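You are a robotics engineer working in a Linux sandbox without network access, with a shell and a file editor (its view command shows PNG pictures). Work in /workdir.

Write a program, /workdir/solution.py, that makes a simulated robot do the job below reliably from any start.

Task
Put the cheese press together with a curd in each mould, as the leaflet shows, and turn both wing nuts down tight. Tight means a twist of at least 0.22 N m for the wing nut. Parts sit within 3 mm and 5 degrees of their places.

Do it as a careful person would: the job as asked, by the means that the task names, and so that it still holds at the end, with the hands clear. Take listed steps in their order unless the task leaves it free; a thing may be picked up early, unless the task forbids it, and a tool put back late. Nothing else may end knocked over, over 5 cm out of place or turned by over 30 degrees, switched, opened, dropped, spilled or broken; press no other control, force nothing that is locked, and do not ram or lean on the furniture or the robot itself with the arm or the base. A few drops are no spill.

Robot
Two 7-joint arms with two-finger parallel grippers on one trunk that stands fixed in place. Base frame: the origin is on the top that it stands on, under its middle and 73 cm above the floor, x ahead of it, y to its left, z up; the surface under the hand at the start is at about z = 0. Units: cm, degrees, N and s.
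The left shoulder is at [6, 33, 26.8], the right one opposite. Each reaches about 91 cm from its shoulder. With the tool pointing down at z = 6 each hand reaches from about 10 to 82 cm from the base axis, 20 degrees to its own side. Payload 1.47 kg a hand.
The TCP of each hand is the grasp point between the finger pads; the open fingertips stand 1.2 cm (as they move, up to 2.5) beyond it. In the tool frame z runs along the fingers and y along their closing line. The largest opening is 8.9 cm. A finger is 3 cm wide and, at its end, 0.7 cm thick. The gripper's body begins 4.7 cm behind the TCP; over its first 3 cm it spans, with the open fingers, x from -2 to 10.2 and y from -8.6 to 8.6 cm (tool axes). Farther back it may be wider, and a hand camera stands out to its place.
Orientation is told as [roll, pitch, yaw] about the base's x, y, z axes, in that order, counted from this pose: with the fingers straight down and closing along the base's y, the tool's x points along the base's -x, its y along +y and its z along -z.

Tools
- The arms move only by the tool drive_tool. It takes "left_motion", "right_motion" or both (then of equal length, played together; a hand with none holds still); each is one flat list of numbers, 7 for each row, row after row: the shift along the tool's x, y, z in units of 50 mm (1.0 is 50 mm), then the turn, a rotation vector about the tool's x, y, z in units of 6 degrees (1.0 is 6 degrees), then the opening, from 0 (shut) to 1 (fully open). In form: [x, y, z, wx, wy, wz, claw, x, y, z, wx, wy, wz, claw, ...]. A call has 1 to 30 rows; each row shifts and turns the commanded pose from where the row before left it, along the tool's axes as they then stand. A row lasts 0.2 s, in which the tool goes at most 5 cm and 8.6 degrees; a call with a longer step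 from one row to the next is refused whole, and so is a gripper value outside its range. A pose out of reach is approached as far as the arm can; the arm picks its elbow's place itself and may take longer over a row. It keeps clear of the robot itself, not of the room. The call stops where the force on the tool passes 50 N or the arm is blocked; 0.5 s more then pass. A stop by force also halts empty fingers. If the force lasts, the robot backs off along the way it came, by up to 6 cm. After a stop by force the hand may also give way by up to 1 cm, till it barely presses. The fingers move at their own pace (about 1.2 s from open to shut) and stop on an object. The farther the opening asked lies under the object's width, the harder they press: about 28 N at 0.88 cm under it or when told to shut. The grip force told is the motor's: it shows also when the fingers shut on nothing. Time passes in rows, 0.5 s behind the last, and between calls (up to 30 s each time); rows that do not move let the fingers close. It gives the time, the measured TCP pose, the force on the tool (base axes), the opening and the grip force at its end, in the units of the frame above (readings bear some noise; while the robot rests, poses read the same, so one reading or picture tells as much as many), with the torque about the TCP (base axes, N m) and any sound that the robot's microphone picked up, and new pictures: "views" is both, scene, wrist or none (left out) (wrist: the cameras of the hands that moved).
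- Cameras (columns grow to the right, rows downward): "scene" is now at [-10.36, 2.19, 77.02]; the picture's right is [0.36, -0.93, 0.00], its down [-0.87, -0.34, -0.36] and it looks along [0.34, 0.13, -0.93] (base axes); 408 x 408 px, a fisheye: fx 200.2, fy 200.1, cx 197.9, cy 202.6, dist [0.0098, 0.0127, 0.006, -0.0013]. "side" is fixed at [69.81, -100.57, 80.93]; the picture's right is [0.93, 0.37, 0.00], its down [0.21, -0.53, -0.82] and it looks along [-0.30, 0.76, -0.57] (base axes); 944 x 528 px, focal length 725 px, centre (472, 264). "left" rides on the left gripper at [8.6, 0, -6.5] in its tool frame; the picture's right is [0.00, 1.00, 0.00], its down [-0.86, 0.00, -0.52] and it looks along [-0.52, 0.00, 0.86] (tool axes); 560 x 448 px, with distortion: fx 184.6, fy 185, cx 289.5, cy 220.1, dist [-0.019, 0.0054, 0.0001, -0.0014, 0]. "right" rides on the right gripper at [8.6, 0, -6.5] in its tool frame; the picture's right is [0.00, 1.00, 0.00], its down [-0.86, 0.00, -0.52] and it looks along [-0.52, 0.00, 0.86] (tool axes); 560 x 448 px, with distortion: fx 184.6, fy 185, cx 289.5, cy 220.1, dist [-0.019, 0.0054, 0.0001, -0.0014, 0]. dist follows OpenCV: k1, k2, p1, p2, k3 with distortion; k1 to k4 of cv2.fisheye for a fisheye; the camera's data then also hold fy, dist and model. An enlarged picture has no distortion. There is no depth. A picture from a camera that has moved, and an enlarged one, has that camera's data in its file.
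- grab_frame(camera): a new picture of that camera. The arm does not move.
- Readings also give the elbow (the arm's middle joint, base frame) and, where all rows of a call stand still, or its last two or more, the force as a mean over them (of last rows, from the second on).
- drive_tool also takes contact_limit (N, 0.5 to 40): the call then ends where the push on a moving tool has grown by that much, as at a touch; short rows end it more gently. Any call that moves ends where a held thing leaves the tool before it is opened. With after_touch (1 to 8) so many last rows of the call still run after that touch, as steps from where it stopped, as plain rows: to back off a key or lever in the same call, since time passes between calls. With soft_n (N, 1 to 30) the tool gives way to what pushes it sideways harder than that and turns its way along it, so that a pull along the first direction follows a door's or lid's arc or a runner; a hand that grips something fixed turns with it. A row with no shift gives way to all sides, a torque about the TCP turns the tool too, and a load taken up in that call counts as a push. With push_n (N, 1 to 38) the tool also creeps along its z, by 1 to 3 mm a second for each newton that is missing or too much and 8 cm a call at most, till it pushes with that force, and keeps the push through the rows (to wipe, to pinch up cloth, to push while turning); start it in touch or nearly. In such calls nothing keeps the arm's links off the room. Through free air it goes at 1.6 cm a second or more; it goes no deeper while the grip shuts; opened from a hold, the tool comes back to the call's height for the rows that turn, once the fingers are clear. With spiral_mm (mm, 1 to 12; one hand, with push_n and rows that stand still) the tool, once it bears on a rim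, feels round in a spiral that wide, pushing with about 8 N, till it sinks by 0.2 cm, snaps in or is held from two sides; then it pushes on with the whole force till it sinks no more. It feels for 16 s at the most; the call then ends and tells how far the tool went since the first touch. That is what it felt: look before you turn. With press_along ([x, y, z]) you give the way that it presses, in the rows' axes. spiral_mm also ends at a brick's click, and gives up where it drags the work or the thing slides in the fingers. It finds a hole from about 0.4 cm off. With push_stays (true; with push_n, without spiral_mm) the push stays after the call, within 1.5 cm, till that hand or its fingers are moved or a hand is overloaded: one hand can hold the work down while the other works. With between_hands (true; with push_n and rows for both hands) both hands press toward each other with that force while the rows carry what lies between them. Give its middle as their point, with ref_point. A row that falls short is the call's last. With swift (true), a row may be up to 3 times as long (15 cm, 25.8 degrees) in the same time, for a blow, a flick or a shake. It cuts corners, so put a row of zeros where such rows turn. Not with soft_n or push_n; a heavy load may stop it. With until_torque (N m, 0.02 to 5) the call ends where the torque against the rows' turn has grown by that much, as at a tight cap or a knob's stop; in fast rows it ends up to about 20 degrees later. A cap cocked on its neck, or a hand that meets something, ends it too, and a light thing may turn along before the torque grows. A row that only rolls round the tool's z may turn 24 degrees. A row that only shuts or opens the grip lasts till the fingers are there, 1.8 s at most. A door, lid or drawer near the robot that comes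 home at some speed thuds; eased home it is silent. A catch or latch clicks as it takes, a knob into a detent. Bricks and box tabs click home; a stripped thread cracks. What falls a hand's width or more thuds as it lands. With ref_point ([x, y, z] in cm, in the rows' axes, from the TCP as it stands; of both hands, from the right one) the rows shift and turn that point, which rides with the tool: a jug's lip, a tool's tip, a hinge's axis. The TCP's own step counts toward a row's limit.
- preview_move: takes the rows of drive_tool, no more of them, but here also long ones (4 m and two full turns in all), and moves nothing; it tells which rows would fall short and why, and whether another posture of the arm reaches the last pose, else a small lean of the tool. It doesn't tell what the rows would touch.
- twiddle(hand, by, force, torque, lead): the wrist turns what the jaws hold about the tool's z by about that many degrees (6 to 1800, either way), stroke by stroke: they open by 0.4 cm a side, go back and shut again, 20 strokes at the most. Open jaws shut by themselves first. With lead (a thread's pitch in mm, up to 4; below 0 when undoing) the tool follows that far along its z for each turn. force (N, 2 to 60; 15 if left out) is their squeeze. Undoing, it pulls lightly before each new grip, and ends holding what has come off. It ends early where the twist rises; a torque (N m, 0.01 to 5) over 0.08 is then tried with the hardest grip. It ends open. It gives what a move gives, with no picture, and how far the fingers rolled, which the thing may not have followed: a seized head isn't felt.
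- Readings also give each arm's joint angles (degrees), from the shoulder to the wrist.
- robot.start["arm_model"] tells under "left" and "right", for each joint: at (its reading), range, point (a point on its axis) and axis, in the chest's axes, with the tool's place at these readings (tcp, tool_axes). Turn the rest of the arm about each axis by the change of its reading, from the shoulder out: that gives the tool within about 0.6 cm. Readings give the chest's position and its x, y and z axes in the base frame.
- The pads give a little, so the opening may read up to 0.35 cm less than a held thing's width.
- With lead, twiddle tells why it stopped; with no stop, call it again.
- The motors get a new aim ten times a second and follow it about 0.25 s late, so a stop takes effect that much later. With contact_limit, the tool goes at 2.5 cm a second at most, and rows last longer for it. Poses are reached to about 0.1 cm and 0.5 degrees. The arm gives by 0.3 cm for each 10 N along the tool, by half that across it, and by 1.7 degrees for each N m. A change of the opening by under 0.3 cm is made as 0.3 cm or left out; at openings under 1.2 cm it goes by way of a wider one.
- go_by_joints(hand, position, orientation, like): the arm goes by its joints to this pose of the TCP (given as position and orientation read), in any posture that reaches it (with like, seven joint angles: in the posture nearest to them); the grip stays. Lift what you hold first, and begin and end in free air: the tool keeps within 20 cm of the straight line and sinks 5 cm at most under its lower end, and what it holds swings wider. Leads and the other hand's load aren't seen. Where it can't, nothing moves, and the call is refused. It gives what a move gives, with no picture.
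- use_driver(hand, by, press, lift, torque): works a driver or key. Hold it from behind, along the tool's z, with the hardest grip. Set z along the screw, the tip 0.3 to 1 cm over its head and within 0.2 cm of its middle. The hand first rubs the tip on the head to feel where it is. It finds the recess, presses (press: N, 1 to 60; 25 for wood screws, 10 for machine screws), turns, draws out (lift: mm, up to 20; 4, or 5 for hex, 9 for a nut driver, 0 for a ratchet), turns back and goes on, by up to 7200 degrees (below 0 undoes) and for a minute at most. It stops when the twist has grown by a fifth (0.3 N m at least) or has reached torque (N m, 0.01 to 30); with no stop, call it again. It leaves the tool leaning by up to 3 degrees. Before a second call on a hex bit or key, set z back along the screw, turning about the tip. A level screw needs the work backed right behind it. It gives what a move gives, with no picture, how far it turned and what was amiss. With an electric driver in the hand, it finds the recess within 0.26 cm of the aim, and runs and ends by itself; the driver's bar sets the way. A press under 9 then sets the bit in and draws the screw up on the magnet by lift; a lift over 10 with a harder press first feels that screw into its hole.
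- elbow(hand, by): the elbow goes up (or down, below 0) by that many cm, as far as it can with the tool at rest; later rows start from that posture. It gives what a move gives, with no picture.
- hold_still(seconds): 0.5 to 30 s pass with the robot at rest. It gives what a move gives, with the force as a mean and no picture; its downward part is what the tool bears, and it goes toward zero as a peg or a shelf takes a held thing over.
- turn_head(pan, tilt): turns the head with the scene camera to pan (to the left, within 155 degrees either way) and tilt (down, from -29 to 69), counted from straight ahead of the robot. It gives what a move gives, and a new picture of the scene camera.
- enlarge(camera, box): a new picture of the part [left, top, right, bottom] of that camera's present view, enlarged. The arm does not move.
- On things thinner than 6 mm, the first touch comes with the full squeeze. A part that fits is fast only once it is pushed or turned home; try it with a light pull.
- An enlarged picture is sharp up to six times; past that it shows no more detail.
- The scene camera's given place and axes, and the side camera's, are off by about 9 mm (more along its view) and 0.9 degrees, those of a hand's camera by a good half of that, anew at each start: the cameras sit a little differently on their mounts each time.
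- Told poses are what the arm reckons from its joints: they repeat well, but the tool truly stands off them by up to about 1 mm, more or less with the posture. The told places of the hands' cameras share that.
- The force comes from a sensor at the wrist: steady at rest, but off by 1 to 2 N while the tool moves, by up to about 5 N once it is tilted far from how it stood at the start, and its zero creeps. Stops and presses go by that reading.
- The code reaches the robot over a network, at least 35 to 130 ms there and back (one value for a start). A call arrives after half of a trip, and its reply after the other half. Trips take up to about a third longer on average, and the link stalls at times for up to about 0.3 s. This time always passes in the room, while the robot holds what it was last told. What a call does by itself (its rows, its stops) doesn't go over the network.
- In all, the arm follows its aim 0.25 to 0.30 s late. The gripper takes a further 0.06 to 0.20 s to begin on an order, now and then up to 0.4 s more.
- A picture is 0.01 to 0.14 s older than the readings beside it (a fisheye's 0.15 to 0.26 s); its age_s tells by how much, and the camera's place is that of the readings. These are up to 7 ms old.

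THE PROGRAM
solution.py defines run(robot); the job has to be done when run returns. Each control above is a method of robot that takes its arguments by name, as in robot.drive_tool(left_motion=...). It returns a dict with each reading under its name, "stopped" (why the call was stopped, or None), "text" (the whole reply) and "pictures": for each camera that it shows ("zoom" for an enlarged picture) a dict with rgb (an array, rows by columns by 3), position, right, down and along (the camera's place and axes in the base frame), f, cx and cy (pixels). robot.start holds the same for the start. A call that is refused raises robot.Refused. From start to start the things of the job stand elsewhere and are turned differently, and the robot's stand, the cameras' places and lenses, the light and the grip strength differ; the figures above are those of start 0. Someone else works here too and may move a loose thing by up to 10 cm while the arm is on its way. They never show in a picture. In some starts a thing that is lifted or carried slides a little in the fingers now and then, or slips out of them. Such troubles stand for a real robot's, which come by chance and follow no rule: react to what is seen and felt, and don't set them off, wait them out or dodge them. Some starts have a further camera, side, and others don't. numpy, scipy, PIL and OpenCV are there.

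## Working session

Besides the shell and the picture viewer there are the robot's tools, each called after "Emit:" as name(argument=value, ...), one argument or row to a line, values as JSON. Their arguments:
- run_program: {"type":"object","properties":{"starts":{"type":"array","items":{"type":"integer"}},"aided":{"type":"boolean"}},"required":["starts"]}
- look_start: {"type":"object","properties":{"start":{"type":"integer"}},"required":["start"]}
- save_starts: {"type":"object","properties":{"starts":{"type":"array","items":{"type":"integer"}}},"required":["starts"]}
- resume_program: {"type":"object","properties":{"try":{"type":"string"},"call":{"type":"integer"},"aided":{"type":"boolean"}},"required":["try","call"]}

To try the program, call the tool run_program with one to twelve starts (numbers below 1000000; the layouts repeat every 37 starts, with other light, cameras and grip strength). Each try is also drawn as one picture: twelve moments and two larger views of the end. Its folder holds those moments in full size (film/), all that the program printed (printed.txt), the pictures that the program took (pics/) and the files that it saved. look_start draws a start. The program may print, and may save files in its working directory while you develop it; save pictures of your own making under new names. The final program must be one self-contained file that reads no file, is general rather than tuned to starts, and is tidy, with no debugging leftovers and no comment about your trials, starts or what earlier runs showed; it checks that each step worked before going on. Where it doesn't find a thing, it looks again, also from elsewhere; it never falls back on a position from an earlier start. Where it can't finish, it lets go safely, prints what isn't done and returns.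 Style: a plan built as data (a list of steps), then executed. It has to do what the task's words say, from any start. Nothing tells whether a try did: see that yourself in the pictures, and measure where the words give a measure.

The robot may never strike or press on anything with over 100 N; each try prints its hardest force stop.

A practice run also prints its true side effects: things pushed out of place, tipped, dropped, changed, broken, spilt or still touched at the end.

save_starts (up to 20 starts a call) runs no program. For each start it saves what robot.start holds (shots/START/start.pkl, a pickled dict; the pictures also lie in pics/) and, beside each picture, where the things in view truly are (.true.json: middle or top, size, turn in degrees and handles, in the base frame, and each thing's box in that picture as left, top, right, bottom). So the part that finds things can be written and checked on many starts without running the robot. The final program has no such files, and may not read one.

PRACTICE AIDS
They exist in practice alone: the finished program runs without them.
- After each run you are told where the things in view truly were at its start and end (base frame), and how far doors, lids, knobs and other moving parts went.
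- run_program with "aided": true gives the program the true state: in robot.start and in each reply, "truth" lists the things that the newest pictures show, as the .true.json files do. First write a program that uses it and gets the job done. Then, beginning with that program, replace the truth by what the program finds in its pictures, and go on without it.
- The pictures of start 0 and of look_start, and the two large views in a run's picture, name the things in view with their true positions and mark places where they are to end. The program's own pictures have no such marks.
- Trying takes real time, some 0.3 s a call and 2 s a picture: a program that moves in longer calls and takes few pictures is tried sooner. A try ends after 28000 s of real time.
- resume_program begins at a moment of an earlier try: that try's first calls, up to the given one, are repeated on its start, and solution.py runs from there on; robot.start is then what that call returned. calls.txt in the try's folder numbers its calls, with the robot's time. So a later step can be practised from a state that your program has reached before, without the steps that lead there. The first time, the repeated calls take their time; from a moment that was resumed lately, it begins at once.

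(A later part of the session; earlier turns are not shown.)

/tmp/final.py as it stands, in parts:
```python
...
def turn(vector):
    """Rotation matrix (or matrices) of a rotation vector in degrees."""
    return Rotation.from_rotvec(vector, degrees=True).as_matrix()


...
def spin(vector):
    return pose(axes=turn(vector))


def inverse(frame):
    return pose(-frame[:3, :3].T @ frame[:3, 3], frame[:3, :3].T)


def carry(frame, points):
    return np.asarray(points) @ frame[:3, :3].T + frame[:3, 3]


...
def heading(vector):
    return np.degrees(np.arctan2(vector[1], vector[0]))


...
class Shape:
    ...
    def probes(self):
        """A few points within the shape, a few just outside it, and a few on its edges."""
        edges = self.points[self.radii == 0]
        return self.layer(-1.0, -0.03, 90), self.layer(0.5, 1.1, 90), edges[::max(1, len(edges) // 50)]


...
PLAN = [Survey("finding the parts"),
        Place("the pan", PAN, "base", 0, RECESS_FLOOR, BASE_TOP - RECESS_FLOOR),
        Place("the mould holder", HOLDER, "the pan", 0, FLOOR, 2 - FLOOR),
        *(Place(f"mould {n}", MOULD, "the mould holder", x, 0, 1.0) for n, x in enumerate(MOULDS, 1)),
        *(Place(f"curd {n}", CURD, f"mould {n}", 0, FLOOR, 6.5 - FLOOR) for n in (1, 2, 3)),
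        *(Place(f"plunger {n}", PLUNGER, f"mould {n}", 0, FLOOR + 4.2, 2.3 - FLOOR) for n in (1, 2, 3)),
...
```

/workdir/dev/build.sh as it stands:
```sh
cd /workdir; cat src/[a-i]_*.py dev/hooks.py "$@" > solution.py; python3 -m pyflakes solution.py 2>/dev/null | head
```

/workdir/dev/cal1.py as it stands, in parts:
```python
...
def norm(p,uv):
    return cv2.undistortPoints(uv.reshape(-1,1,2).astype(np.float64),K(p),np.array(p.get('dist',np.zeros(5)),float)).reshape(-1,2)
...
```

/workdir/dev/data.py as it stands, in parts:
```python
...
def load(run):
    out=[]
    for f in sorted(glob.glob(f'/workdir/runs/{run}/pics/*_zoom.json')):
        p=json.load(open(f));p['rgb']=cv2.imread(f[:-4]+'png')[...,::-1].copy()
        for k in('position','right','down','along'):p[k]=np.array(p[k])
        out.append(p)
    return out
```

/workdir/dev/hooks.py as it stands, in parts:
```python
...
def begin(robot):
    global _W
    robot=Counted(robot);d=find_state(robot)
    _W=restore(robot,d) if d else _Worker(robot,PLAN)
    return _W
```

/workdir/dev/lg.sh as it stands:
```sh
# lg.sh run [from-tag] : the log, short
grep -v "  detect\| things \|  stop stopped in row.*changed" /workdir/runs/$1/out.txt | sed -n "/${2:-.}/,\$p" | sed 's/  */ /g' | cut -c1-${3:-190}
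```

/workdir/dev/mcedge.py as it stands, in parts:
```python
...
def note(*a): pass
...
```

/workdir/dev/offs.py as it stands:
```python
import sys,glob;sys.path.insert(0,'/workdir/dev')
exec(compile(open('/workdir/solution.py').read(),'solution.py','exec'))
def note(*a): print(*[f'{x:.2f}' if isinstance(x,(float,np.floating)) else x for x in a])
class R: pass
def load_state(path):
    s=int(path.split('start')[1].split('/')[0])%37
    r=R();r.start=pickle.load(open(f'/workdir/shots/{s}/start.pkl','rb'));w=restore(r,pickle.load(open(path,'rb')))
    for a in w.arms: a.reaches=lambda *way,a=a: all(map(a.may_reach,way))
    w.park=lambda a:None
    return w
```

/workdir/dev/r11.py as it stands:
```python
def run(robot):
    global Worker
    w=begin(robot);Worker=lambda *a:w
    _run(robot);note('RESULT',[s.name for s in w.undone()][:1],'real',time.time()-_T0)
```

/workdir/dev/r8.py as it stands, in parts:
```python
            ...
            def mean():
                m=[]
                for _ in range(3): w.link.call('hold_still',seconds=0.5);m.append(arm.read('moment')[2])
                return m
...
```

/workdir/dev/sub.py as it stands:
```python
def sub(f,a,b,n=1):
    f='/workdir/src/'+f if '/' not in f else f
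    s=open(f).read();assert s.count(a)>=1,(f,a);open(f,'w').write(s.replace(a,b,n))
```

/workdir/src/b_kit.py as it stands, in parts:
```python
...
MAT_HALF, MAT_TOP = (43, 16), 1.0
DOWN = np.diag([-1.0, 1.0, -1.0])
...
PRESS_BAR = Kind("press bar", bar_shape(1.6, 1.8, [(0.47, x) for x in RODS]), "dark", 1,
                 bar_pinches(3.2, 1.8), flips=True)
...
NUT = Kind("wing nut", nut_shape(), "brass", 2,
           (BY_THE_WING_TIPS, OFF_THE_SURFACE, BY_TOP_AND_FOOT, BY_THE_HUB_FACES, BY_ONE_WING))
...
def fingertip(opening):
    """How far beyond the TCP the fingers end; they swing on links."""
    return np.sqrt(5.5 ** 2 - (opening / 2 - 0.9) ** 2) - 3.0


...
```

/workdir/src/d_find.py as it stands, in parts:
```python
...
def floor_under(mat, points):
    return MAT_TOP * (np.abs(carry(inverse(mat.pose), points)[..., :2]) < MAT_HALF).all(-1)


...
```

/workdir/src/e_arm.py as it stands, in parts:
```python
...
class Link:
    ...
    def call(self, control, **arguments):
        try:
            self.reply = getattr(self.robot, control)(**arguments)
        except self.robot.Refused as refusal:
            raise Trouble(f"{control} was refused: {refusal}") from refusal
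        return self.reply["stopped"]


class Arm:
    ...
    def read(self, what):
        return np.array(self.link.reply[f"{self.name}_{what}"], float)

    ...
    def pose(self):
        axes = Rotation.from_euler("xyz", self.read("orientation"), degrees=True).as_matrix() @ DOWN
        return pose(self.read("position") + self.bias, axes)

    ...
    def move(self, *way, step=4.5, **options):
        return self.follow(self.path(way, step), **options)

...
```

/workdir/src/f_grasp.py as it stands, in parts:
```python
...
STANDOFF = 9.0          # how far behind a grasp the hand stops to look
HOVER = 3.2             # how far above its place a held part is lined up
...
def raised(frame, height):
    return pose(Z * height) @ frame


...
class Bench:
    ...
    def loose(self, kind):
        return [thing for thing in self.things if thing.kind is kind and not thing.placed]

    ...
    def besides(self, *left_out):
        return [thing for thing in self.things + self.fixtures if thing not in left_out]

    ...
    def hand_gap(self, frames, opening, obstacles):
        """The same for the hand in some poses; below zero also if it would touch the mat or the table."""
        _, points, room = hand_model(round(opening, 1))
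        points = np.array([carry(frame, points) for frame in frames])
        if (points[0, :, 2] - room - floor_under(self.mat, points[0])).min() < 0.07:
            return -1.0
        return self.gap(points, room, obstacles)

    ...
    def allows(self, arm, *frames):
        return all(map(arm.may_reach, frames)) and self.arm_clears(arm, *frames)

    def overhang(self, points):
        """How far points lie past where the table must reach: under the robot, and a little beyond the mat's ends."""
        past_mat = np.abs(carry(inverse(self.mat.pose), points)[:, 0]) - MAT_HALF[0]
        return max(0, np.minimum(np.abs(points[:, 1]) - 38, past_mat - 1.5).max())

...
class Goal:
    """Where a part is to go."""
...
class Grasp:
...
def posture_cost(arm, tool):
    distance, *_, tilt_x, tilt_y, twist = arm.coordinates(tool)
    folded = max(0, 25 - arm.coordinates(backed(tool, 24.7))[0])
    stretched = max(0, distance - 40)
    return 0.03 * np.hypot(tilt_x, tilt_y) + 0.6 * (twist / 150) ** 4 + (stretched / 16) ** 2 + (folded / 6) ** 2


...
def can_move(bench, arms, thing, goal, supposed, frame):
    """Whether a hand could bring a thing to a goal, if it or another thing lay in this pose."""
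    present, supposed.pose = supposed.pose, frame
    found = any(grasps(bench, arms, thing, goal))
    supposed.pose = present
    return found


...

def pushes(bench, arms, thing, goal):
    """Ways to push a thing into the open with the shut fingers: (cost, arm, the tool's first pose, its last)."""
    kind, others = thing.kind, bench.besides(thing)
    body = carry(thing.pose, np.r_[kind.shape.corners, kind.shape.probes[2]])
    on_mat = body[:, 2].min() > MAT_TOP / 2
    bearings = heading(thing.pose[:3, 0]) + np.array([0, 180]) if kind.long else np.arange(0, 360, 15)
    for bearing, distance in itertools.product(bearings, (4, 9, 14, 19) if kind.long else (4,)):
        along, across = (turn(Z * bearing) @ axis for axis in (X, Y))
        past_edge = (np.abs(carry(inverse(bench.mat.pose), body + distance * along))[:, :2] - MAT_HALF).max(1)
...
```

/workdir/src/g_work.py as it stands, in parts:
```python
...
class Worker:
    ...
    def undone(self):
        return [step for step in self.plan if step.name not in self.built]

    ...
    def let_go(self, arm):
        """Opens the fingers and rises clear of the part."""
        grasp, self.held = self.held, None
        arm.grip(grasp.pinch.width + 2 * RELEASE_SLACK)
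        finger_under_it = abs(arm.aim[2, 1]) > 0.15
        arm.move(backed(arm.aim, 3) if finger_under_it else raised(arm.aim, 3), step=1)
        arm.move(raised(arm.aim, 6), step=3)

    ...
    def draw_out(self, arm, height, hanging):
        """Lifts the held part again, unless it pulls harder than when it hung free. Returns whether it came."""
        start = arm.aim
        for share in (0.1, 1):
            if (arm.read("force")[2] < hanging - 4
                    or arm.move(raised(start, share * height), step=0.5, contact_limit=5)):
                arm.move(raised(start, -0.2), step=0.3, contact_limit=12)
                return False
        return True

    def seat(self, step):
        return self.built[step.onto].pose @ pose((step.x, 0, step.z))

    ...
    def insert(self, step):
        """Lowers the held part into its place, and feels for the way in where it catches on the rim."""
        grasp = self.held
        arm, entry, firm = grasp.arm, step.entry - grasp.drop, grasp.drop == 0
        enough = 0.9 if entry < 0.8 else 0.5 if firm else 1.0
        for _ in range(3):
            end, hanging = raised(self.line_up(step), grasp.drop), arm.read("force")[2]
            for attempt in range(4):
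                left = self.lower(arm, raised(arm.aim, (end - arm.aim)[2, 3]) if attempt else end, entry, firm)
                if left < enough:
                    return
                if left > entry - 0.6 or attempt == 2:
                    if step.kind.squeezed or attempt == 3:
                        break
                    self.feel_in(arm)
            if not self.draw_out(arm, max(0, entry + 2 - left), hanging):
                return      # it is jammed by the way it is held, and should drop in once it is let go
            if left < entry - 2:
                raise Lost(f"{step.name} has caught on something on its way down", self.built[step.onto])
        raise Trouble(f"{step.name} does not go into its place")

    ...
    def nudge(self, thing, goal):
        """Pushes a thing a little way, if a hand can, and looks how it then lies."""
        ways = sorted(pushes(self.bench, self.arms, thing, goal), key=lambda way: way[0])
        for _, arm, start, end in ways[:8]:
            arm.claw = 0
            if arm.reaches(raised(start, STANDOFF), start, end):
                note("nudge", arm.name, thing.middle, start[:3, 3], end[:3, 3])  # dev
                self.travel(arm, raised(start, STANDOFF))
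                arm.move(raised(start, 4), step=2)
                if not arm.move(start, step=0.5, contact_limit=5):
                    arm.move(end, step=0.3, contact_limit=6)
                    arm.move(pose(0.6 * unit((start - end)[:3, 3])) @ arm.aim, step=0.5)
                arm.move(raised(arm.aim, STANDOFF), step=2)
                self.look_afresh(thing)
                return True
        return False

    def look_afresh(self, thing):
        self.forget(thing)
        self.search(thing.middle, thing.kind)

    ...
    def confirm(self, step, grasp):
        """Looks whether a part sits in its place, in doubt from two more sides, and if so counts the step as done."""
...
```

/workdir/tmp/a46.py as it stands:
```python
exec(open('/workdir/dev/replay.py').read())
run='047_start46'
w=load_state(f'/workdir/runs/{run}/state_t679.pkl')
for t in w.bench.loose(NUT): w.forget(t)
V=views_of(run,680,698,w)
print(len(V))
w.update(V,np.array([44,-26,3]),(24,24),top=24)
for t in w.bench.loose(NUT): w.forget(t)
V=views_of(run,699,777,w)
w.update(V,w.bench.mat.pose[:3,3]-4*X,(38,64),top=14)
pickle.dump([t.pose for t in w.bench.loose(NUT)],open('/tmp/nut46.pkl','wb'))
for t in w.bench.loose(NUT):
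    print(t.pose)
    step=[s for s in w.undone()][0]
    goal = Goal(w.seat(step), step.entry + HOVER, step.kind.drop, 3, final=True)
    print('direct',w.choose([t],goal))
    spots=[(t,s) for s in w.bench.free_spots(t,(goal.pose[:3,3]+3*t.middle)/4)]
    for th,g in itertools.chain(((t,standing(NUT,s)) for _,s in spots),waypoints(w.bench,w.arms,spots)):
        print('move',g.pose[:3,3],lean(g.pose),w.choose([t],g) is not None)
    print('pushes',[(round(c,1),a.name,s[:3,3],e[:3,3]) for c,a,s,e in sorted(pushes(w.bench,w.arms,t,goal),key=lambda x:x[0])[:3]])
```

```bash
cd /workdir && python3 - <<'EOF'
exec(open('dev/sub.py').read())
sub('g_work.py','''        start = arm.aim
        for share in (0.1, 1):
            if (arm.read("force")[2] < hanging - 4
                    or arm.move(raised(start, share * height), step=0.5, contact_limit=5)):
                arm.move(raised(start, -0.2), step=0.3, contact_limit=12)
                return False
        return True
''','''        start = arm.aim
        arm.move(raised(start, 0.3))
        jammed = arm.read("force")[2] < hanging - 4 or arm.move(raised(start, height), step=0.5, contact_limit=5)
        note("drawn", jammed, hanging, arm.read("force"))  # dev
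        if jammed:
            arm.move(raised(start, -0.1), step=0.3)
        return not jammed
''')
sub('g_work.py','self.draw_out(arm, max(0, entry + 2 - left), hanging)','self.draw_out(arm, max(0.3, entry + 2 - left), hanging)')
s=open('src/f_grasp.py').read()
i=s.index('def pushes(')
s=s[:i]+'''def ways_out(bench, arms, thing, body, goal):
    """The ways in which a thing could slide into the open: (cost, bearing, distance)."""
    on_mat, long = body[:, 2].min() > MAT_TOP / 2, thing.kind.long
    bearings = heading(thing.pose[:3, 0]) + np.array([0, 180]) if long else np.arange(0, 360, 15)
    for bearing, distance in itertools.product(bearings, (4, 9, 14, 19) if long else (4,)):
        shift = turn(Z * bearing) @ X * distance
        past_edge = (np.abs(carry(inverse(bench.mat.pose), body + shift))[:, :2] - MAT_HALF).max(1)
        room = -past_edge.max() if on_mat else past_edge.min()
        gap = bench.gap(np.array([body + shift / 2, body + shift]), 0, bench.besides(thing))
        if long:
            pushed = pose(shift) @ thing.pose
            fit = room > -3 and gap > -0.2 and can_move(bench, arms, thing, replace(goal, final=False), thing, pushed)
        else:
            fit = room > 0 and gap > 0.2 and past_edge.mean() < 8
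        if fit and bench.overhang(body + shift) <= bench.overhang(body):
            yield distance / 4 - min(room, 3) - gap, bearing, distance


def pushes(bench, thing, body, bearing, distance):
    """The tool's tracks that push a thing from behind: (cost, poses)."""
    along, across = (turn(Z * bearing) @ axis for axis in (X, Y))
    behind = thing.middle + along * (((body - thing.middle) @ along).min() - 1.4)
    track = behind + np.outer(np.linspace(0, distance + 0.75, 2 + distance), along)
    swept = track + np.outer((1.6, -1.6), across)[:, None] - 0.8 * along
    track[:, 2] = max(floor_under(bench.mat, swept).max() + 0.2, body[:, 2].max() - 1.2) + fingertip(0)
    steadiness = min(np.ptp(body @ across) / np.ptp(body @ along), 3)
    for side in (-90, 90):
        frames = [pose(place, turn(Z * (bearing + side)) @ DOWN) for place in track]
        if bench.hand_gap([raised(frames[0], height) for height in (0, 3, 6)], 0, [thing]) > 0.1:
            yield -0.5 * steadiness, frames


def fingerholds(bench, thing, body):
    """Tool poses in which the shut fingertips bear on a low thing near its middle, best first: (cost, pose)."""
    found = []
    for radius, bearing, facing in itertools.product((0.3, 0.9, 1.5), range(0, 360, 30), range(0, 360, 30)):
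        tool = pose(thing.middle + turn(Z * bearing) @ X * radius, turn(Z * facing) @ DOWN)
        outside = (np.abs(carry(inverse(tool), body))[:, :2] - (1.5, 0.65)).max(1)
        first_met = np.argmax(body[:, 2] - 3 * np.maximum(outside, 0))
        off_middle = np.linalg.norm((body[first_met] - thing.middle)[:2])
        if np.ptp(body[:, 2]) < 3 and outside[first_met] < -0.15 and off_middle < 1.4:
            tool[2, 3] = body[first_met, 2] + fingertip(0)
            gap = bench.hand_gap([raised(tool, height) for height in (0, 3, 6)], 0, bench.besides(thing))
            found += [(off_middle + outside[first_met] - 2 * min(gap, 0.6), tool)] * (gap > 0.1)
    return sorted(found, key=lambda entry: entry[0])[:8]


def slides(bench, arms, thing, goal):
    """Ways to slide a thing with the shut fingers: (cost, arm, first and last tool pose, whether from on top)."""
    body = carry(thing.pose, np.r_[thing.kind.shape.corners, thing.kind.shape.probes[2]])
    on_top = [] if thing.kind.long else fingerholds(bench, thing, body)
    for way_cost, bearing, distance in ways_out(bench, arms, thing, body, goal):
        steps = np.outer(np.arange(distance + 1), turn(Z * bearing) @ X)
        tracks = [(cost, frames, False) for cost, frames in pushes(bench, thing, body, bearing, distance)]
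        tracks += [(cost + 6, [pose(step) @ tool for step in steps], True) for cost, tool in on_top]
        for cost, frames, drags in tracks:
            down = [raised(frames[0], height) for height in (3, 6, STANDOFF)]
            able = [arm for arm in arms if bench.allows(arm, frames[0], frames[-1])]
            if able and bench.hand_gap(frames + down, 0, bench.besides(thing)) > 0.1:
                for arm in able:
                    yield way_cost + cost + posture_cost(arm, frames[0]), arm, frames[0], frames[-1], drags
'''
open('src/f_grasp.py','w').write(s)
sub('g_work.py','''        """Pushes a thing a little way, if a hand can, and looks how it then lies."""
        ways = sorted(pushes(self.bench, self.arms, thing, goal), key=lambda way: way[0])
        for _, arm, start, end in ways[:8]:''','''        """Slides a thing a little way, if a hand can, and looks how it then lies."""
        ways = sorted(slides(self.bench, self.arms, thing, goal), key=lambda way: way[0])
        for _, arm, start, end, drags in ways[:8]:''')
sub('g_work.py','''start[:3, 3], end[:3, 3])  # dev''','''start[:3, 3], end[:3, 3], drags)  # dev''')
sub('g_work.py','''                if not arm.move(start, step=0.5, contact_limit=5):
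                    arm.move(end, step=0.3, contact_limit=6)
''','''                if drags:
                    self.drag(arm, start, (end - start)[:3, 3])
                elif not arm.move(start, step=0.5, contact_limit=5):
                    arm.move(end, step=0.3, contact_limit=6)
''')
sub('g_work.py','''    def look_afresh(self, thing):''','''    def drag(self, arm, start, shift):
        """Sets the fingertips on a thing, and draws it along under a light press."""
        if (not arm.move(raised(start, 0.6), step=0.5, contact_limit=5)
                and arm.move(raised(start, -0.4), step=0.1, contact_limit=2.5)):
            arm.move(raised(arm.aim, -0.1))
            note("pressed", arm.aim[2, 3] - start[2, 3], arm.read("force"))  # dev
            arm.move(pose(shift) @ arm.aim, step=0.3, contact_limit=9)
            note("dragged", arm.aim[:3, 3] - start[:3, 3], arm.read("force"))  # dev

    def look_afresh(self, thing):''')
EOF
bash dev/build.sh dev/r11.py; sed -i "s/    print('pushes'.*/    t0=time.time();print('pushes',*[(round(c,1),a.name,s[:3,3],e[:3,3],round(heading(s[:3,0])),d) for c,a,s,e,d in sorted(slides(w.bench,w.arms,t,goal),key=lambda x:x[0])[:5]],time.time()-t0,sep='\\\\n')/" tmp/a46.py; python3 tmp/a46.py 2>&1 | grep -v "^move\|recheck" | cut -c1-250; grep -n "pushes" dev/*.py | head
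```

```text
4
  base [-0.04  0.03 -0.01  0.   -0.   -0.08] 0.90 468
  seat wing nut 2 0.00 0.50 0
  detect wing nut (0.85 n215 [ 55 -15   1] 90) (0.52 n231 [ 53 -15   0] 69) (0.47 n297 [ 54 -16   1] 107) (0.43 n247 [ 54 -16   1] 58)
things [('wing nut', [54.9, -14.4, 0.9], 90)]
  base [ 0.03  0.03 -0.   -0.   -0.   -0.08] 0.91 1013
  seat wing nut 2 0.36 0.26 202
  detect wing nut (0.82 n356 [ 55 -15   1] 90) (0.81 n354 [ 55 -15   1] 89) (0.51 n420 [ 54 -16   1] 82) (0.49 n475 [ 53 -15   0] 64)
things [('wing nut', [54.9, -14.3, 0.9], 90)]
[[ -0.9   -0.2   -0.39  55.36]
 [ -0.38  -0.08   0.92 -15.37]
 [ -0.22   0.98  -0.     0.86]
 [  0.     0.     0.     1.  ]]
direct None
Traceback (most recent call last):
  File "/workdir/tmp/a46.py", line 20, in <module>
    t0=time.time();print('pushes',*[(round(c,1),a.name,s[:3,3],e[:3,3],round(heading(s[:3,0])),d) for c,a,s,e,d in sorted(slides(w.bench,w.arms,t,goal),key=lambda x:x[0])[:5]],time.time()-t0,sep='\n')
                                                                                                                   ~~~~~~^^^^^^^^^^^^^^^^^^^^^^^^^^^^^^^^^^^^^^^^^^^^^^^^^
  File "solution.py", line 1358, in slides
    on_top = [] if thing.kind.long else fingerholds(bench, thing, body)
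                                        ~~~~~~~~~~~^^^^^^^^^^^^^^^^^^^^
  File "solution.py", line 1351, in fingerholds
    found += [(off_middle + outside[first_met] - 2 * min(gap, 0.6), tool)] * (gap > 0.1)
             ~~~~~~~~~~~~~~~~~~~~~~~~~~~~~~~~~~~~~~~~~~~~~~~~~~~~~~~~~~~~~~^~~~~~~~~~~~~
TypeError: can't multiply sequence by non-int of type 'numpy.bool'
dev/mc.py:30:            ways=sorted(pushes(b,w.arms,thing,goal),key=lambda e:e[0])
dev/mcbar.py:13:        ways=sorted(pushes(b,w.arms,thing,goal),key=lambda e:e[0])
dev/mcedge.py:29:            ways=sorted(pushes(b,w.arms,thing,goal),key=lambda e:e[0])
```

```bash
cd /workdir && python3 - <<'EOF'
exec(open('dev/sub.py').read())
sub('f_grasp.py','''            found += [(off_middle + outside[first_met] - 2 * min(gap, 0.6), tool)] * (gap > 0.1)
''','''            if gap > 0.1:
                found.append((off_middle + outside[first_met] - 2 * min(gap, 0.6), tool))
''')
EOF
sed -i 's/sorted(pushes(b,/sorted(slides(b,/' dev/mc.py dev/mcbar.py dev/mcedge.py; bash dev/build.sh dev/r11.py;  python3 tmp/a46.py 2>&1 | grep -v "^move\|recheck" | tail -n 8| cut -c1-250; cat dev/mc.py; cat dev/r14.py
```

```text
things [('wing nut', [54.9, -14.3, 0.9], 90)]
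[[ -0.9   -0.2   -0.39  55.36]
 [ -0.38  -0.08   0.92 -15.37]
 [ -0.22   0.98  -0.     0.86]
 [  0.     0.     0.     1.  ]]
direct None
pushes
0.4085416793823242
exec(open('/workdir/dev/offs.py').read())
def note(*a): pass
rng=np.random.default_rng(int(sys.argv[2]) if len(sys.argv)>2 else 0)
CL={'mould':(3,[(90,0),(180,0)]),'curd':(7,[(90,0)]),'plunger':(10,[(106.5,0)]),'spacer':(12,[(90,0)]),'washer':(16,[(0,0),(90,0)]),'guide bar':(13,[(90,0)]),'press bar':(14,[(90,0)]),'wing nut':(18,[(90,18),(122,0),(180,0)]),'mould holder':(1,[(90,0),(180,0)]),'pan':(0,[(180,0)])}
for name in sys.argv[1].split(','):
  i,poses=CL[name];step=PLAN[i+1]
  for tilt,roll in poses:
    res=[];t0=time.time()
    for k in range(10):
        run=['025_start2','025_start15','025_start1'][k%3]
        w=load_state(f'/workdir/runs/{run}/state_{i:02d}.pkl');b=w.bench;th=b.loose(step.kind)[0]
        b.things=[t for t in b.things if t is th or t.kind is not th.kind or t.placed]
        while 1:
            p=b.mat.pose[:3,3]+[rng.uniform(-21,15),rng.uniform(-47,47),0]
            f=pose(p,turn(Z*rng.uniform(0,360))@turn(X*tilt)@turn(Z*roll))@pose(-th.kind.shape.middle)
            C=carry(f,th.kind.shape.corners);fl=floor_under(b.mat,C)
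            if fl.min()!=fl.max(): continue
            f=raised(f,fl[0]-C[:,2].min())
            if b.gap(carry(f,np.r_[th.kind.shape.corners,th.kind.shape.probes[0]]),0,b.besides(th))>0.3: break
        th.pose=f;m0=th.middle-b.mat.pose[:3,3];log=''
        def shift(thing,goal):
            g=w.choose([thing],goal)
            if g:
                globals()['log']+='s' if lean(goal.pose)<45 else f'l{g.drop:.2f}_'
                sp=goal.pose@g.put;thing.pose=sp if lean(sp)>45 else levelled(sp,MAT_TOP)
                if thing.kind is NUT and 45<lean(sp): thing.pose=on_its_side(NUT,pose((*thing.middle[:2],1)),heading(sp[:3,2]),18)
            return g is not None
        def nudge(thing,goal):
            global log
            ways=sorted(slides(b,w.arms,thing,goal),key=lambda e:e[0])
            if ways:
                _,arm,s,e=ways[0];thing.pose=pose((e-s)[:3,3]-0.75*unit((e-s)[:3,3]))@thing.pose;log+='p'
                if thing.kind is NUT and lean(thing.pose)>170: thing.pose=on_its_side(NUT,pose((*thing.middle[:2],thing.middle[2]-1.14)),heading((e-s)[:3,3])+180,18)
            return bool(ways)
        w.shift=shift;w.nudge=nudge;w.look_afresh=lambda t:None;seat=w.seat(step);goal=Goal(seat,step.entry+HOVER,step.kind.drop,3 if step.kind is NUT else 62,final=True)
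        try:
            for n in range(7):
                if w.choose([th],goal): log+=str(n);break
                w.rearrange([th],goal)
            else: log+='LOOP'
        except Trouble as t: log+=f'FAIL{n}({m0[0]:.0f},{m0[1]:.0f};{heading(f[:3,2]):.0f};gap{b.gap(carry(f,th.kind.shape.corners),0,b.besides(th)):.1f})'
        res.append(log)
    print(name,tilt,roll,' '.join(res),round(time.time()-t0),flush=True)
# resume, with pictures around each grip
_grip=Arm.grip
def grip(arm,opening):
    def snap():
        v=arm.picture(carry(arm.pose,[(x,y,z) for x in(-3,3) for y in(-4,4) for z in(0,3)]));cv2.imwrite(f'ov_{_N[0]:04d}.jpg',v.rgb[...,::-1]);note('snap',arm.read('opening'),arm.read('finger_force'),arm.read('force'),arm.pose[:3,3])
    if opening<arm.claw: snap()
    _grip(arm,opening);snap()
Arm.grip=grip
ATTEMPTS=5
def run(robot):
    global Worker
    w=begin(robot);Worker=lambda *a:w
    k=PLAN.index(w.undone()[0]);PLAN[k+1:]=[]
    _run(robot)
```

```bash
cd /workdir && cat > tmp/a46b.py <<'EOF'
exec(open('/workdir/dev/offs.py').read())
w=load_state(f'/workdir/runs/047_start46/state_t679.pkl');b=w.bench
t=b.loose(NUT)[0];t.pose=pickle.load(open('/tmp/nut46.pkl','rb'))[0]
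body = carry(t.pose, np.r_[t.kind.shape.corners, t.kind.shape.probes[2]])
step=w.undone()[0];goal = Goal(w.seat(step), step.entry + HOVER, step.kind.drop, 3, final=True)
print(list(ways_out(b,w.arms,t,body,goal)))
print([(round(c,2),f[:3,3],round(heading(f[:3,0]))) for c,f in fingerholds(b,t,body)])
print(body[np.argsort(-body[:,2])[:12]]); print(b.mat.pose, body.min(0),body.max(0))
for radius, bearing, facing in itertools.product((0.3, 0.9, 1.5,2.0), range(210, 360, 30), range(60, 150, 30)):
        tool = pose(t.middle + turn(Z * bearing) @ X * radius, turn(Z * facing) @ DOWN)
        outside = (np.abs(carry(inverse(tool), body))[:, :2] - (1.5, 0.65)).max(1)
        first_met = np.argmax(body[:, 2] - 3 * np.maximum(outside, 0))
        tool[2, 3] = body[first_met, 2] + fingertip(0)
        if radius>1: print(radius,bearing,facing,body[first_met],round(outside[first_met],2),round(b.hand_gap([raised(tool, height) for height in (0, 3, 6)], 0, b.besides(t)),2))
EOF
python3 tmp/a46b.py
```

```text
[(np.float64(0.034560086088955444), np.int64(270), 4), (np.float64(-0.9330009085102091), np.int64(285), 4)]
[]
[[ 55.39 -15.35   1.72]
 [ 54.92 -14.22   1.72]
 [ 55.23 -15.42   1.71]
 [ 54.76 -14.28   1.71]
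 [ 55.19 -15.44   1.7 ]
 [ 54.71 -14.3    1.7 ]
 [ 55.6  -15.27   1.68]
 [ 55.12 -14.13   1.68]
 [ 54.99 -15.52   1.62]
 [ 54.52 -14.38   1.62]
 [ 55.77 -15.19   1.6 ]
 [ 55.29 -14.06   1.6 ]]
[[-0.   -1.    0.   35.89]
 [ 1.   -0.    0.    3.96]
 [-0.    0.    1.   -0.  ]
 [ 0.    0.    0.    1.  ]] [ 52.5 -15.7   0. ] [ 56.95 -12.49   1.72]
1.5 210 60 [ 54.76 -14.28   1.71] -0.06 -0.2
1.5 210 90 [ 54.28 -14.48   1.42] 0.01 -0.76
1.5 210 120 [ 54.69 -15.65   1.32] -0.01 -0.71
1.5 240 60 [ 54.76 -14.28   1.71] -0.06 0.02
1.5 240 90 [ 54.76 -14.28   1.71] -0.06 -0.91
1.5 240 120 [ 54.82 -15.59   1.49] -0.07 -0.87
1.5 270 60 [ 55.39 -15.35   1.72] -0.47 0.06
1.5 270 90 [ 55.39 -15.35   1.72] -0.18 -0.89
1.5 270 120 [ 55.39 -15.35   1.72] -0.01 -1.19
1.5 300 60 [ 55.39 -15.35   1.72] -0.28 -0.16
1.5 300 90 [ 55.39 -15.35   1.72] -0.37 -1.2
1.5 300 120 [ 55.39 -15.35   1.72] -0.54 -1.61
1.5 330 60 [ 55.39 -15.35   1.72] -0.08 -0.69
1.5 330 90 [ 55.6  -15.27   1.68] -0.03 -1.75
1.5 330 120 [ 55.6  -15.27   1.68] -0.01 -2.11
2.0 210 60 [ 54.52 -14.38   1.62] 0.04 0.1
2.0 210 90 [ 53.36 -14.     0.7 ] -0.19 -0.75
2.0 210 120 [ 53.82 -15.54   0.66] -0.21 -1.0
2.0 240 60 [ 54.99 -15.52   1.62] 0.02 0.29
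2.0 240 90 [ 54.28 -14.48   1.42] 0.06 -0.59
2.0 240 120 [ 54.6  -15.68   1.12] 0.12 -0.62
2.0 270 60 [ 55.39 -15.35   1.72] -0.43 0.49
2.0 270 90 [ 55.39 -15.35   1.72] -0.18 -0.5
2.0 270 120 [ 55.19 -15.44   1.7 ] 0.02 -0.97
2.0 300 60 [ 55.6  -15.27   1.68] 0.02 -0.4
2.0 300 90 [ 55.39 -15.35   1.72] -0.12 -0.92
2.0 300 120 [ 55.39 -15.35   1.72] -0.54 -1.6
2.0 330 60 [ 56.83 -13.75   1.44] -0.02 -1.15
2.0 330 90 [ 56.76 -14.21   1.38] -0.4 -1.7
2.0 330 120 [ 55.79 -15.19   1.59] 0.04 -2.3
```

```bash
cd /workdir && python3 - <<'EOF'
exec(open('dev/sub.py').read())
sub('f_grasp.py','itertools.product((0.3, 0.9, 1.5), range(0, 360, 30), range(0, 360, 30))','itertools.product((0.4, 1, 1.6, 2), range(0, 360, 20), range(0, 360, 20))')
EOF
bash dev/build.sh dev/r11.py;  python3 tmp/a46.py 2>&1 | grep -v "^move\|recheck" | tail -n 7| cut -c1-250; sed -i 's/_,arm,s,e=ways\[0\]/_,arm,s,e,dr=ways[0]/; s/log+=.p.$/log+="pd"[dr]/' dev/mc.py dev/mcbar.py dev/mcedge.py; timeout 500 python3 dev/mc.py "wing nut,washer" 3 2>&1 | cut -c1-260
```

```text
pushes
(np.float64(5.8), 'right', array([ 54.57, -16.28,   4.15]), array([ 55.61, -20.15,   4.15]), -120, True)
(np.float64(6.6), 'right', array([ 54.64, -15.89,   4.15]), array([ 55.68, -19.75,   4.15]), -120, True)
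(np.float64(6.8), 'right', array([ 54.57, -16.28,   4.15]), array([ 54.57, -20.28,   4.15]), -120, True)
(np.float64(7.4), 'right', array([ 55.2 , -15.89,   4.15]), array([ 55.2 , -19.89,   4.15]), -120, True)
(np.float64(7.5), 'right', array([ 55.27, -16.28,   4.15]), array([ 55.27, -20.28,   4.15]), -120, True)
0.8889031410217285
wing nut 90 18 l0.00_s2 s1 s1 s1 ds2 l0.00_s2 s1 s1 s1 s1 47
wing nut 122 0 ppl0.15_s4 l0.00_s2 l0.00_s2 l0.00_s2 l0.15_s2 pl0.15_s3 l0.00_s2 l0.00_s2 l0.00_s2 l0.00_s2 92
wing nut 180 0 ps2 pl0.00_s3 ps2 FAIL0(-1,19;-71;gap2.0) ps2 ps2 ps2 ps2 ps2 pl0.00_s3 192
washer 0 0 0 d1 0 0 0 0 0 0 0 0 6
washer 90 0 pppppppLOOP pdpdpFAIL5(-4,-44;103;gap2.0) pppppppLOOP FAIL0(-18,34;-135;gap2.0) pppppppLOOP pdpppppLOOP FAIL0(-21,29;66;gap1.4) pppppppLOOP dppppppLOOP pppppppLOOP 139
```

```bash
cd /workdir && cat > dev/r15.py <<'EOF'
def run(robot):
    global Worker
    w=begin(robot);Worker=lambda *a:w
    arm=w.arms[1]
    if abs(arm.read('opening')-3.2)<0.3:      # the jammed bar
        step=w.undone()[0];bar=w.bench.loose(PRESS_BAR)[0];arm.aim=arm.pose;arm.claw=2.2
        w.link.call('hold_still',seconds=0.5);note('force',arm.read('force'),arm.read('moment'),arm.pose[:3,3])
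        hold=pose((0,0,2.73),DOWN);put=np.eye(4) if (arm.pose@hold)[:3,0]@w.seat(step)[:3,0]>0 else spin(Z*180)
        w.held=g=Grasp(0,arm,bar,PRESS_BAR.pinches[0],hold,5.0,np.eye(4),put,0,arm.aim)
        came=w.draw_out(arm,step.entry+2-1.32,0.5);note('came',came)
        if not came:
            bar.pose=w.seat(step)@put;w.let_go(arm)
            try: w.confirm(step,g)
            except Trouble as e: note('TROUBLE',e)
        PLAN[PLAN.index(step)+1:]=[]
    else:
        k=PLAN.index(w.undone()[0]);PLAN[k+1:]=[]
    _run(robot)
EOF
bash dev/build.sh dev/r15.py
```

```text
(no output)
```

Emit:
resume_program(
  try="047_start55",
  call=650,
)

```text
start 55: the program ran to its end; ended at 3362 s after 1317 calls; force stops 0; side effects: none; picture: runs/048_start55/film.png
truly, at the start (base frame, cm): blue whey pan middle [21.0, 29.5, 2.0], turned -90.0 degrees; mould holder middle [33.8, 29.5, 2.7], turned -90.0 degrees; cheese mould middle [15.9, -22.0, 4.3], turned -22.0 degrees; curd round middle [28.2, -23.0, 3.1], turned -90.0 degrees; wooden plunger middle [39.0, -24.3, 4.6], turned -31.0 degrees; cheese mould middle [19.5, -31.5, 4.3], turned -90.0 degrees; curd round middle [28.2, -31.5, 3.1], turned -90.0 degrees; wooden plunger middle [36.5, -31.5, 4.6], turned -90.0 degrees; cheese mould middle [16.6, -43.9, 4.3], turned 154.0 degrees; curd round middle [25.3, -43.9, 3.1], turned -25.0 degrees; wooden plunger middle [38.1, -46.0, 4.1], turned 159.0 degrees; pale guide bar middle [18.5, -1.0, 1.7], turned -90.0 degrees; dark press bar middle [42.5, -1.0, 1.9], turned -90.0 degrees; red spacer middle [41.0, 27.7, 5.0], turned 164.0 degrees; thick washer middle [43.0, 38.0, 2.1], turned -90.0 degrees; red spacer middle [43.9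, 18.7, 5.0], turned 76.0 degrees
truly, at the end (base frame, cm): blue whey pan middle [29.5, -0.3, 4.1], turned -86.0 degrees; mould holder middle [29.3, -0.4, 5.2], turned -86.0 degrees; cheese mould middle [29.9, -7.0, 6.7], turned -6.0 degrees; curd round middle [29.3, -0.5, 6.0], turned -86.0 degrees; wooden plunger middle [29.8, -6.9, 11.7], turned -21.0 degrees; cheese mould middle [29.0, 6.3, 6.7], turned -154.0 degrees; curd round middle [29.9, -7.1, 6.0], turned -88.0 degrees; wooden plunger middle [29.4, -0.4, 11.7], turned -86.0 degrees; cheese mould middle [29.4, -0.4, 6.7], turned 115.0 degrees; curd round middle [29.0, 6.1, 6.0], turned -15.0 degrees; wooden plunger middle [28.9, 6.2, 11.7], turned 170.0 degrees; pale guide bar middle [29.5, -0.3, 12.3], turned -86.0 degrees; dark press bar middle [32.7, -0.7, 15.0], turned -99.0 degrees; red spacer middle [30.6, -14.6, 7.6], turned 157.0 degrees; thick washer middle [43.0, 38.0, 2.1], turned -90.0 degrees; red spacer middle [28.5, 13.7, 7.6], turned 91.0 degrees
At the press bar: no press bar is to be seen
At the press bar: the fingers missed the press bar
At the press bar: the right hand did not get there: stopped in row 3 (right hand): the held thing left the tool; the commanded pose is now the measured one
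At the guide bar: no guide bar is to be seen
At the mould holder: no mould holder is to be seen
At the mould holder: no mould holder is to be seen
At the mould holder: no mould holder is to be seen
At the mould holder: no mould holder is to be seen
At the mould holder: no mould holder is to be seen
At the mould holder: no mould holder is to be seen
Not done: the mould holder, mould 1, mould 2, mould 3, curd 1, curd 2, curd 3, plunger 1, plunger 2, plunger 3, spacer 1, the press bar.
```

Emit:
resume_program(
  try="047_start46",
  call=679,
)

```text
start 46: the program ran to its end; ended at 1551 s after 388 calls; force stops 0; side effects: none; picture: runs/049_start46/film.png
truly, at the start (base frame, cm): blue whey pan middle [26.0, 34.5, 2.0], turned -90.0 degrees; mould holder middle [38.8, 34.5, 2.7], turned -90.0 degrees; cheese mould middle [15.2, -13.5, 3.3], turned 177.0 degrees; curd round middle [33.2, -18.0, 3.1], turned -90.0 degrees; wooden plunger middle [41.5, -18.0, 4.6], turned -90.0 degrees; cheese mould middle [16.7, -25.3, 3.7], turned -123.0 degrees; curd round middle [35.4, -27.1, 3.1], turned -32.0 degrees; wooden plunger middle [43.3, -29.5, 4.6], turned 138.0 degrees; cheese mould middle [18.3, -37.0, 3.9], turned -177.0 degrees; curd round middle [33.2, -35.0, 3.1], turned -90.0 degrees; wooden plunger middle [43.5, -41.0, 4.1], turned 15.0 degrees; pale guide bar middle [23.5, 4.0, 1.7], turned -90.0 degrees; dark press bar middle [47.5, 4.0, 1.9], turned -90.0 degrees; red spacer middle [45.9, 30.3, 5.0], turned -34.0 degrees; thick washer middle [48.0, 43.0, 2.1], turned -90.0 degrees; red spacer middle [48.0, 25.5, 5.0], turned -90.0 degrees
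truly, at the end (base frame, cm): blue whey pan middle [35.5, 4.0, 4.1], turned -90.0 degrees; mould holder middle [35.5, 3.9, 5.2], turned -90.0 degrees; cheese mould middle [35.6, 4.0, 6.7], turned 178.0 degrees; curd round middle [35.7, 4.0, 6.0], turned -97.0 degrees; wooden plunger middle [35.5, 4.0, 11.7], turned -86.0 degrees; cheese mould middle [35.6, -2.7, 6.7], turned -45.0 degrees; curd round middle [35.6, -2.5, 6.0], turned -38.0 degrees; wooden plunger middle [35.5, -2.7, 11.7], turned 133.0 degrees; cheese mould middle [35.7, 10.6, 6.7], turned 136.0 degrees; curd round middle [35.8, 10.5, 6.0], turned -92.0 degrees; wooden plunger middle [35.6, 10.7, 11.7], turned 15.0 degrees; pale guide bar middle [35.5, 4.1, 12.3], turned -90.0 degrees; dark press bar middle [35.5, 3.9, 16.2], turned -90.0 degrees; red spacer middle [35.5, -10.2, 7.6], turned -31.0 degrees; thick washer middle [35.6, 18.1, 17.3], turned -74.0 degrees; red spacer middle [35.6, 18.2, 7.6], turned -69.0 degrees
At wing nut 2: the wing nut is no longer where it was
At wing nut 2: no hand can take the wing nut
At wing nut 2: no hand can take the wing nut
At wing nut 2: no hand can take the wing nut
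At wing nut 2: no hand can take the wing nut
At wing nut 2: the right hand did not get there: stopped in row 11 (right hand): the held thing left the tool; the commanded pose is now the measured one
At wing nut 2: the fingers missed the wing nut
At wing nut 2: the wing nut is not as it should be between the fingers
The press is put together and both wing nuts are tight.
```

```bash
cd /workdir && bash dev/lg.sh 048_start55 "" 200 | head -50; echo ------; bash dev/lg.sh 049_start46 "" 220 | grep -v "recheck\|seat \| base " | head -90
```

```text
 0.0 #0 resume 7.12 14
 940.8 #620 force [ 1.5 -2.4 -10.6] [0.3 0.04 0.11] [31.06 -0.95 19.38]
 941.6 #621 drawn True 0.50 [ 1. -1.6 -14.8]
 942.4 #622 came False
 948.2 #627 judge press bar [-0.15 0.09 -0. 0. 0.01 -0.44] 0.44 0.99 122
 948.2 #627 judge press bar [-0.16 0.16 0.4 0.07 1.79 -0.69] 0.44 0.99 114
 960.0 #635 judge press bar [ 0.03 0.08 -0.01 0. 0. -0.51] 0.35 0.93 485
 960.0 #635 judge press bar [ 0.01 0.06 0.18 -1.85 0.88 -0.61] 0.40 0.93 470
 960.0 #635 TROUBLE the press bar is not to be seen in its place
 960.0 #635 TROUBLE no press bar is to be seen 
 960.0 #635 ===== t635
 983.5 #653 base [ 0. -0.07 0.01 0. -0. -0.31] 0.81 932
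 983.5 #653 recheck guide bar True 0.69 0.61 739
 983.5 #653 seat the press bar 0.27 0.93 682
1007.9 #670 base [ 0.01 0.02 0. 0. -0. -0.04] 0.69 759
1007.9 #670 recheck guide bar True 0.68 0.66 806
1007.9 #670 seat the press bar 0.24 0.91 765
1007.9 #670 ===== r670
1032.2 #687 base [-0.01 -0.01 0.01 -0. -0. 0.04] 0.70 760
1032.2 #687 recheck guide bar True 0.68 0.68 797
1032.2 #687 seat the press bar 0.25 0.93 759
1032.2 #687 ===== r687
1056.6 #704 base [ 0.01 0.02 -0. -0. -0. -0.06] 0.69 740
1056.6 #704 recheck guide bar True 0.67 0.68 752
1056.6 #704 seat the press bar 0.25 0.92 710
1056.6 #704 ===== r704
1089.4 #724 base [ 0.01 -0.2 0.01 -0. -0. 0.01] 0.78 281
1089.4 #724 recheck guide bar True 0.76 0.76 322
1089.4 #724 seat the press bar 0.17 0.85 309
1089.4 #724 ===== r724
1096.4 #727 grasp right press bar 2.32 [ 40.95 54.53 20.69 5.4 -36.76 30.39] [40.26 52.8 18.03 0. 0. 36.81] [0. 0. 2.73] 5.00 0.00
1103.0 #731 refit base [-0.01 0.16 0.01 0. -0. 0.06] 0.94 0.81 160
1105.9 #735 refit press bar [ 0.14 -0.27 0.15 -6.8 -0.06 -0.36] 0.83 0.98 125
1112.5 #738 gripped False 2.16 0.0 [ 0.1 -0.8 1. ] [0.12 0.11 0.05]
1115.5 #740 TROUBLE the fingers missed the press bar 
1115.5 #740 ===== t740
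1144.4 #760 base [ 0.02 -0.16 0.09 0. 0. -0.07] 0.87 629
1144.4 #760 recheck guide bar True 0.73 0.64 355
1144.4 #760 recheck press bar False 0.24 0.82 560
1144.4 #760 seat the press bar 0.28 0.88 520
1153.1 #764 grasp right press bar 1.23 [41.42 50.59 17.82 -0.62 9.09 32.14] [40.26 52.78 18.03 0. 0. 36.81] [0. 0. 2.73] 5.00 0.00
1159.7 #768 refit base [-0.04 0.19 -0. 0. 0. 0.08] 0.93 0.82 154
1162.0 #772 refit press bar [-0.05 0.1 -0.01 -2.2 -0.02 0.07] 0.90 1.00 118
1168.6 #775 gripped False 3.24 25.7 [ 0.7 -1. 0.8] [ 0.2 0.05 -0.04]
1172.0 #779 hold [ 0.02 -0.1 0.91 -0. 3.23 1.9 ] 0.46 0.93 73 3.24 25.2
1172.0 #781 stop stopped in row 3 (right hand): the held thing left the tool; the comma
1173.9 #781 TROUBLE the right hand did not get there: stopped in row 3 (right hand): the held thing left the tool; the commanded pose is now the measured one 
1173.9 #781 ===== t781
1194.0 #799 base [-0.63 -0.23 0.01 -0. -0. 1.52] 0.34 951
1194.0 #799 recheck guide bar True 0.30 0.63 776
------
 0.0 #0 resume 0.02 t679
 937.1 #680 grasp right wing nut 14.16 [ 39.81 6.33 8.97 -0.59 0.48 -135.23] [ 35.36 14.9 3.96 -29.97 -51.98 -44.86] [-2. 0. 1.6] 6.40 0.00
 941.7 #684 refit wing nut [-0.51 0.21 -0.15 2.33 -0.72 -0.56] 0.10 0.04 99
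 941.7 #684 TROUBLE the wing nut is no longer where it was 
 941.7 #684 ===== t684
 999.4 #720 nudge right [ 54.93 -14.32 0.87] [ 54.59 -16.29 4.15] [ 55.62 -20.15 4.15] True
1009.5 #726 pressed 0.03 [-0.7 -0.5 3.1]
1012.9 #727 dragged [ 1.03 -3.9 -0.09] [0. 0.2 0.4]
1036.3 #745 ===== r745
1068.4 #762 TROUBLE no hand can take the wing nut 
1068.4 #762 ===== t762
1102.4 #780 TROUBLE no hand can take the wing nut 
1102.4 #780 ===== t780
1140.1 #798 TROUBLE no hand can take the wing nut 
1140.1 #798 ===== t798
1178.0 #816 TROUBLE no hand can take the wing nut 
1178.0 #816 ===== t816
1216.1 #835 nudge right [ 55.63 -16.32 1.14] [ 55.98 -18.29 3.66] [ 57.98 -21.75 3.66] True
1226.0 #841 pressed -0.03 [0.1 0.1 2.8]
1229.4 #842 dragged [ 2.03 -3.5 -0.19] [0.1 0. 0.4]
1252.4 #860 ===== r860
1252.4 #861 grasp right wing nut 17.55 [ 53.1 13.69 2.46 0.26 0.07 -88.09] [40.91 8.99 3.44 60. 0.04 81.05] [-1.4 -0. 1.6] 6.40 0.15
1257.8 #865 refit wing nut [ 0.05 0.03 0.03 1.25 -1.26 0.22] 0.92 0.98 96
1265.1 #868 surface True -0.11 [-0.1 -0.1 1.2]
1267.8 #870 gripped False 4.49 28.0 [-0.5 -0.2 0.8] [ 0.03 -0.03 0.01]
1272.1 #874 hold [ 0.1 -0.04 -0.01 0.2 -0.11 -0.34] 0.92 0.97 96 4.49 27.7
1272.1 #876 stop stopped in row 11 (right hand): the held thing left the tool; the comm
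1275.1 #876 TROUBLE the right hand did not get there: stopped in row 11 (right hand): the held thing left the tool; the commanded pose is now the measured one 
1275.1 #876 ===== t876
1298.0 #895 grasp right wing nut 15.80 [ 50.53 8.26 2.52 -1.73 -0.42 -84.73] [ 40.79 9.56 3.96 42.45 -42.4 35.48] [-2. 0. 1.6] 6.40 0.00
1303.2 #899 refit wing nut [-0.03 0.02 0.04 1.59 1.18 4.66] 0.92 0.98 96
1309.9 #902 surface True 0.06 [ 0.9 -0.3 1.1]
1313.0 #904 gripped False 3.33 4.7 [1.3 0.2 8.5] [-0.01 0.1 0. ]
1317.1 #906 TROUBLE the fingers missed the wing nut 
1317.1 #906 ===== t906
1338.7 #924 grasp right wing nut 6.28 [50.02 9.13 2.64 0.79 0.21 5.5 ] [ 41.01 9.78 3.63 0. 0. -45. ] [ 0. -1.14 1.77] 4.08 0.00
1346.4 #928 refit wing nut [ 0.03 -0.01 -0.01 0.16 1.17 3.19] 0.92 0.99 75
1353.0 #931 gripped False 2.28 27.6 [-0.4 -0.2 0.5] [ 0.05 -0.05 0. ]
1356.4 #935 hold [0.13 0.16 0.01 0.07 0.11 0.4 ] 0.35 0.06 36 1.25 0.1
1356.4 #935 TROUBLE the wing nut is not as it should be between the fingers 
1356.4 #935 ===== t935
1358.2 #937 stop stopped in row 1 (right hand): the held thing left the tool; the comma
1391.0 #957 grasp left wing nut 16.05 [ 71.4 -47.89 3.31 -28.81 -13.79 -104.89] [ 65.59 -59.62 4.6 0. 0. 29.85] [ 0. -0.61 2.74] 2.23 0.00
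1402.4 #962 refit wing nut [ 0.06 -0.16 -0.26 0.04 0.73 -0.6 ] 0.90 0.99 74
1409.0 #965 gripped False 1.19 26.4 [-0.6 0.3 2.3] [-0.02 -0.07 0.03]
1412.6 #969 hold [ 0.08 0.02 0.02 0.03 0.43 -0.36] 0.93 0.99 36 1.19 25.9
1419.3 #973 hold [-0.01 0.01 0. 0. 0.05 -0.07] 0.92 0.99 35 1.19 26.3
1424.0 #975 lower True 0.05 [-0.1 0.6 0.7] [0.01 0.03 0.01]
1458.9 #999 ===== r999
1458.9 #1000 grasp right wing nut 14.12 [ 33.82 14.3 3.49 -0.75 0.43 -133.85] [34.04 14.79 3.96 60. 0.04 75.25] [-2. 0. 1.6] 6.40 0.00
1464.3 #1004 refit wing nut [ 0. -0. 0. -0.16 -0.19 -0.42] 0.95 0.97 97
1471.7 #1007 surface True -0.12 [-0.4 -0.4 1.3]
1474.4 #1009 gripped False 4.49 27.3 [0. 0.1 0.8] [0. 0.02 0. ]
1477.9 #1013 hold [ 0.18 -0.01 -0.01 0.17 -0.83 -0.11] 0.97 0.99 96 4.49 27.6
1485.6 #1017 hold [ 0.02 0. -0.02 0.09 -0.06 0.11] 0.98 0.99 96 4.49 27.1
1486.7 #1019 stop stopped in row 13 (right hand): the held thing left the tool; the comm
1510.3 #1038 ===== r1038
1510.3 #1039 grasp right wing nut 1.47 [33.72 13.74 3.82 -0. -0. -0.63] [ 59.1 60.12 21.17 0. -0. -60.22] [0. 0. 2.82] 6.40 0.00
1520.8 #1047 refit wing nut [ 0.01 0.13 0.02 0. -0. -0.32] 0.93 0.98 103
1527.3 #1050 gripped False 4.55 23.1 [-0.3 -0.2 0.8] [0.04 0.01 0. ]
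1530.8 #1054 hold [ 0.04 0.01 -0.07 0.04 -1.08 -0.04] 0.96 0.99 94 4.55 23.1
1535.7 #1058 hold [ 0.04 -0. -0.04 0.02 -0.01 -0. ] 0.93 0.99 94 4.55 23.7
1540.2 #1060 lower True 0.02 [-1.2 -1.2 0.5] [-0.03 -0.01 -0.01]
1544.8 #1065 judge wing nut [-0.02 -0.06 0.01 -0. -0. -0.12] 0.91 0.99 100
1544.8 #1065 judge wing nut [-0.02 -0.13 0.17 -0.11 -0.2 -0.17] 0.93 0.99 100
1544.8 #1065 ===== 19
```

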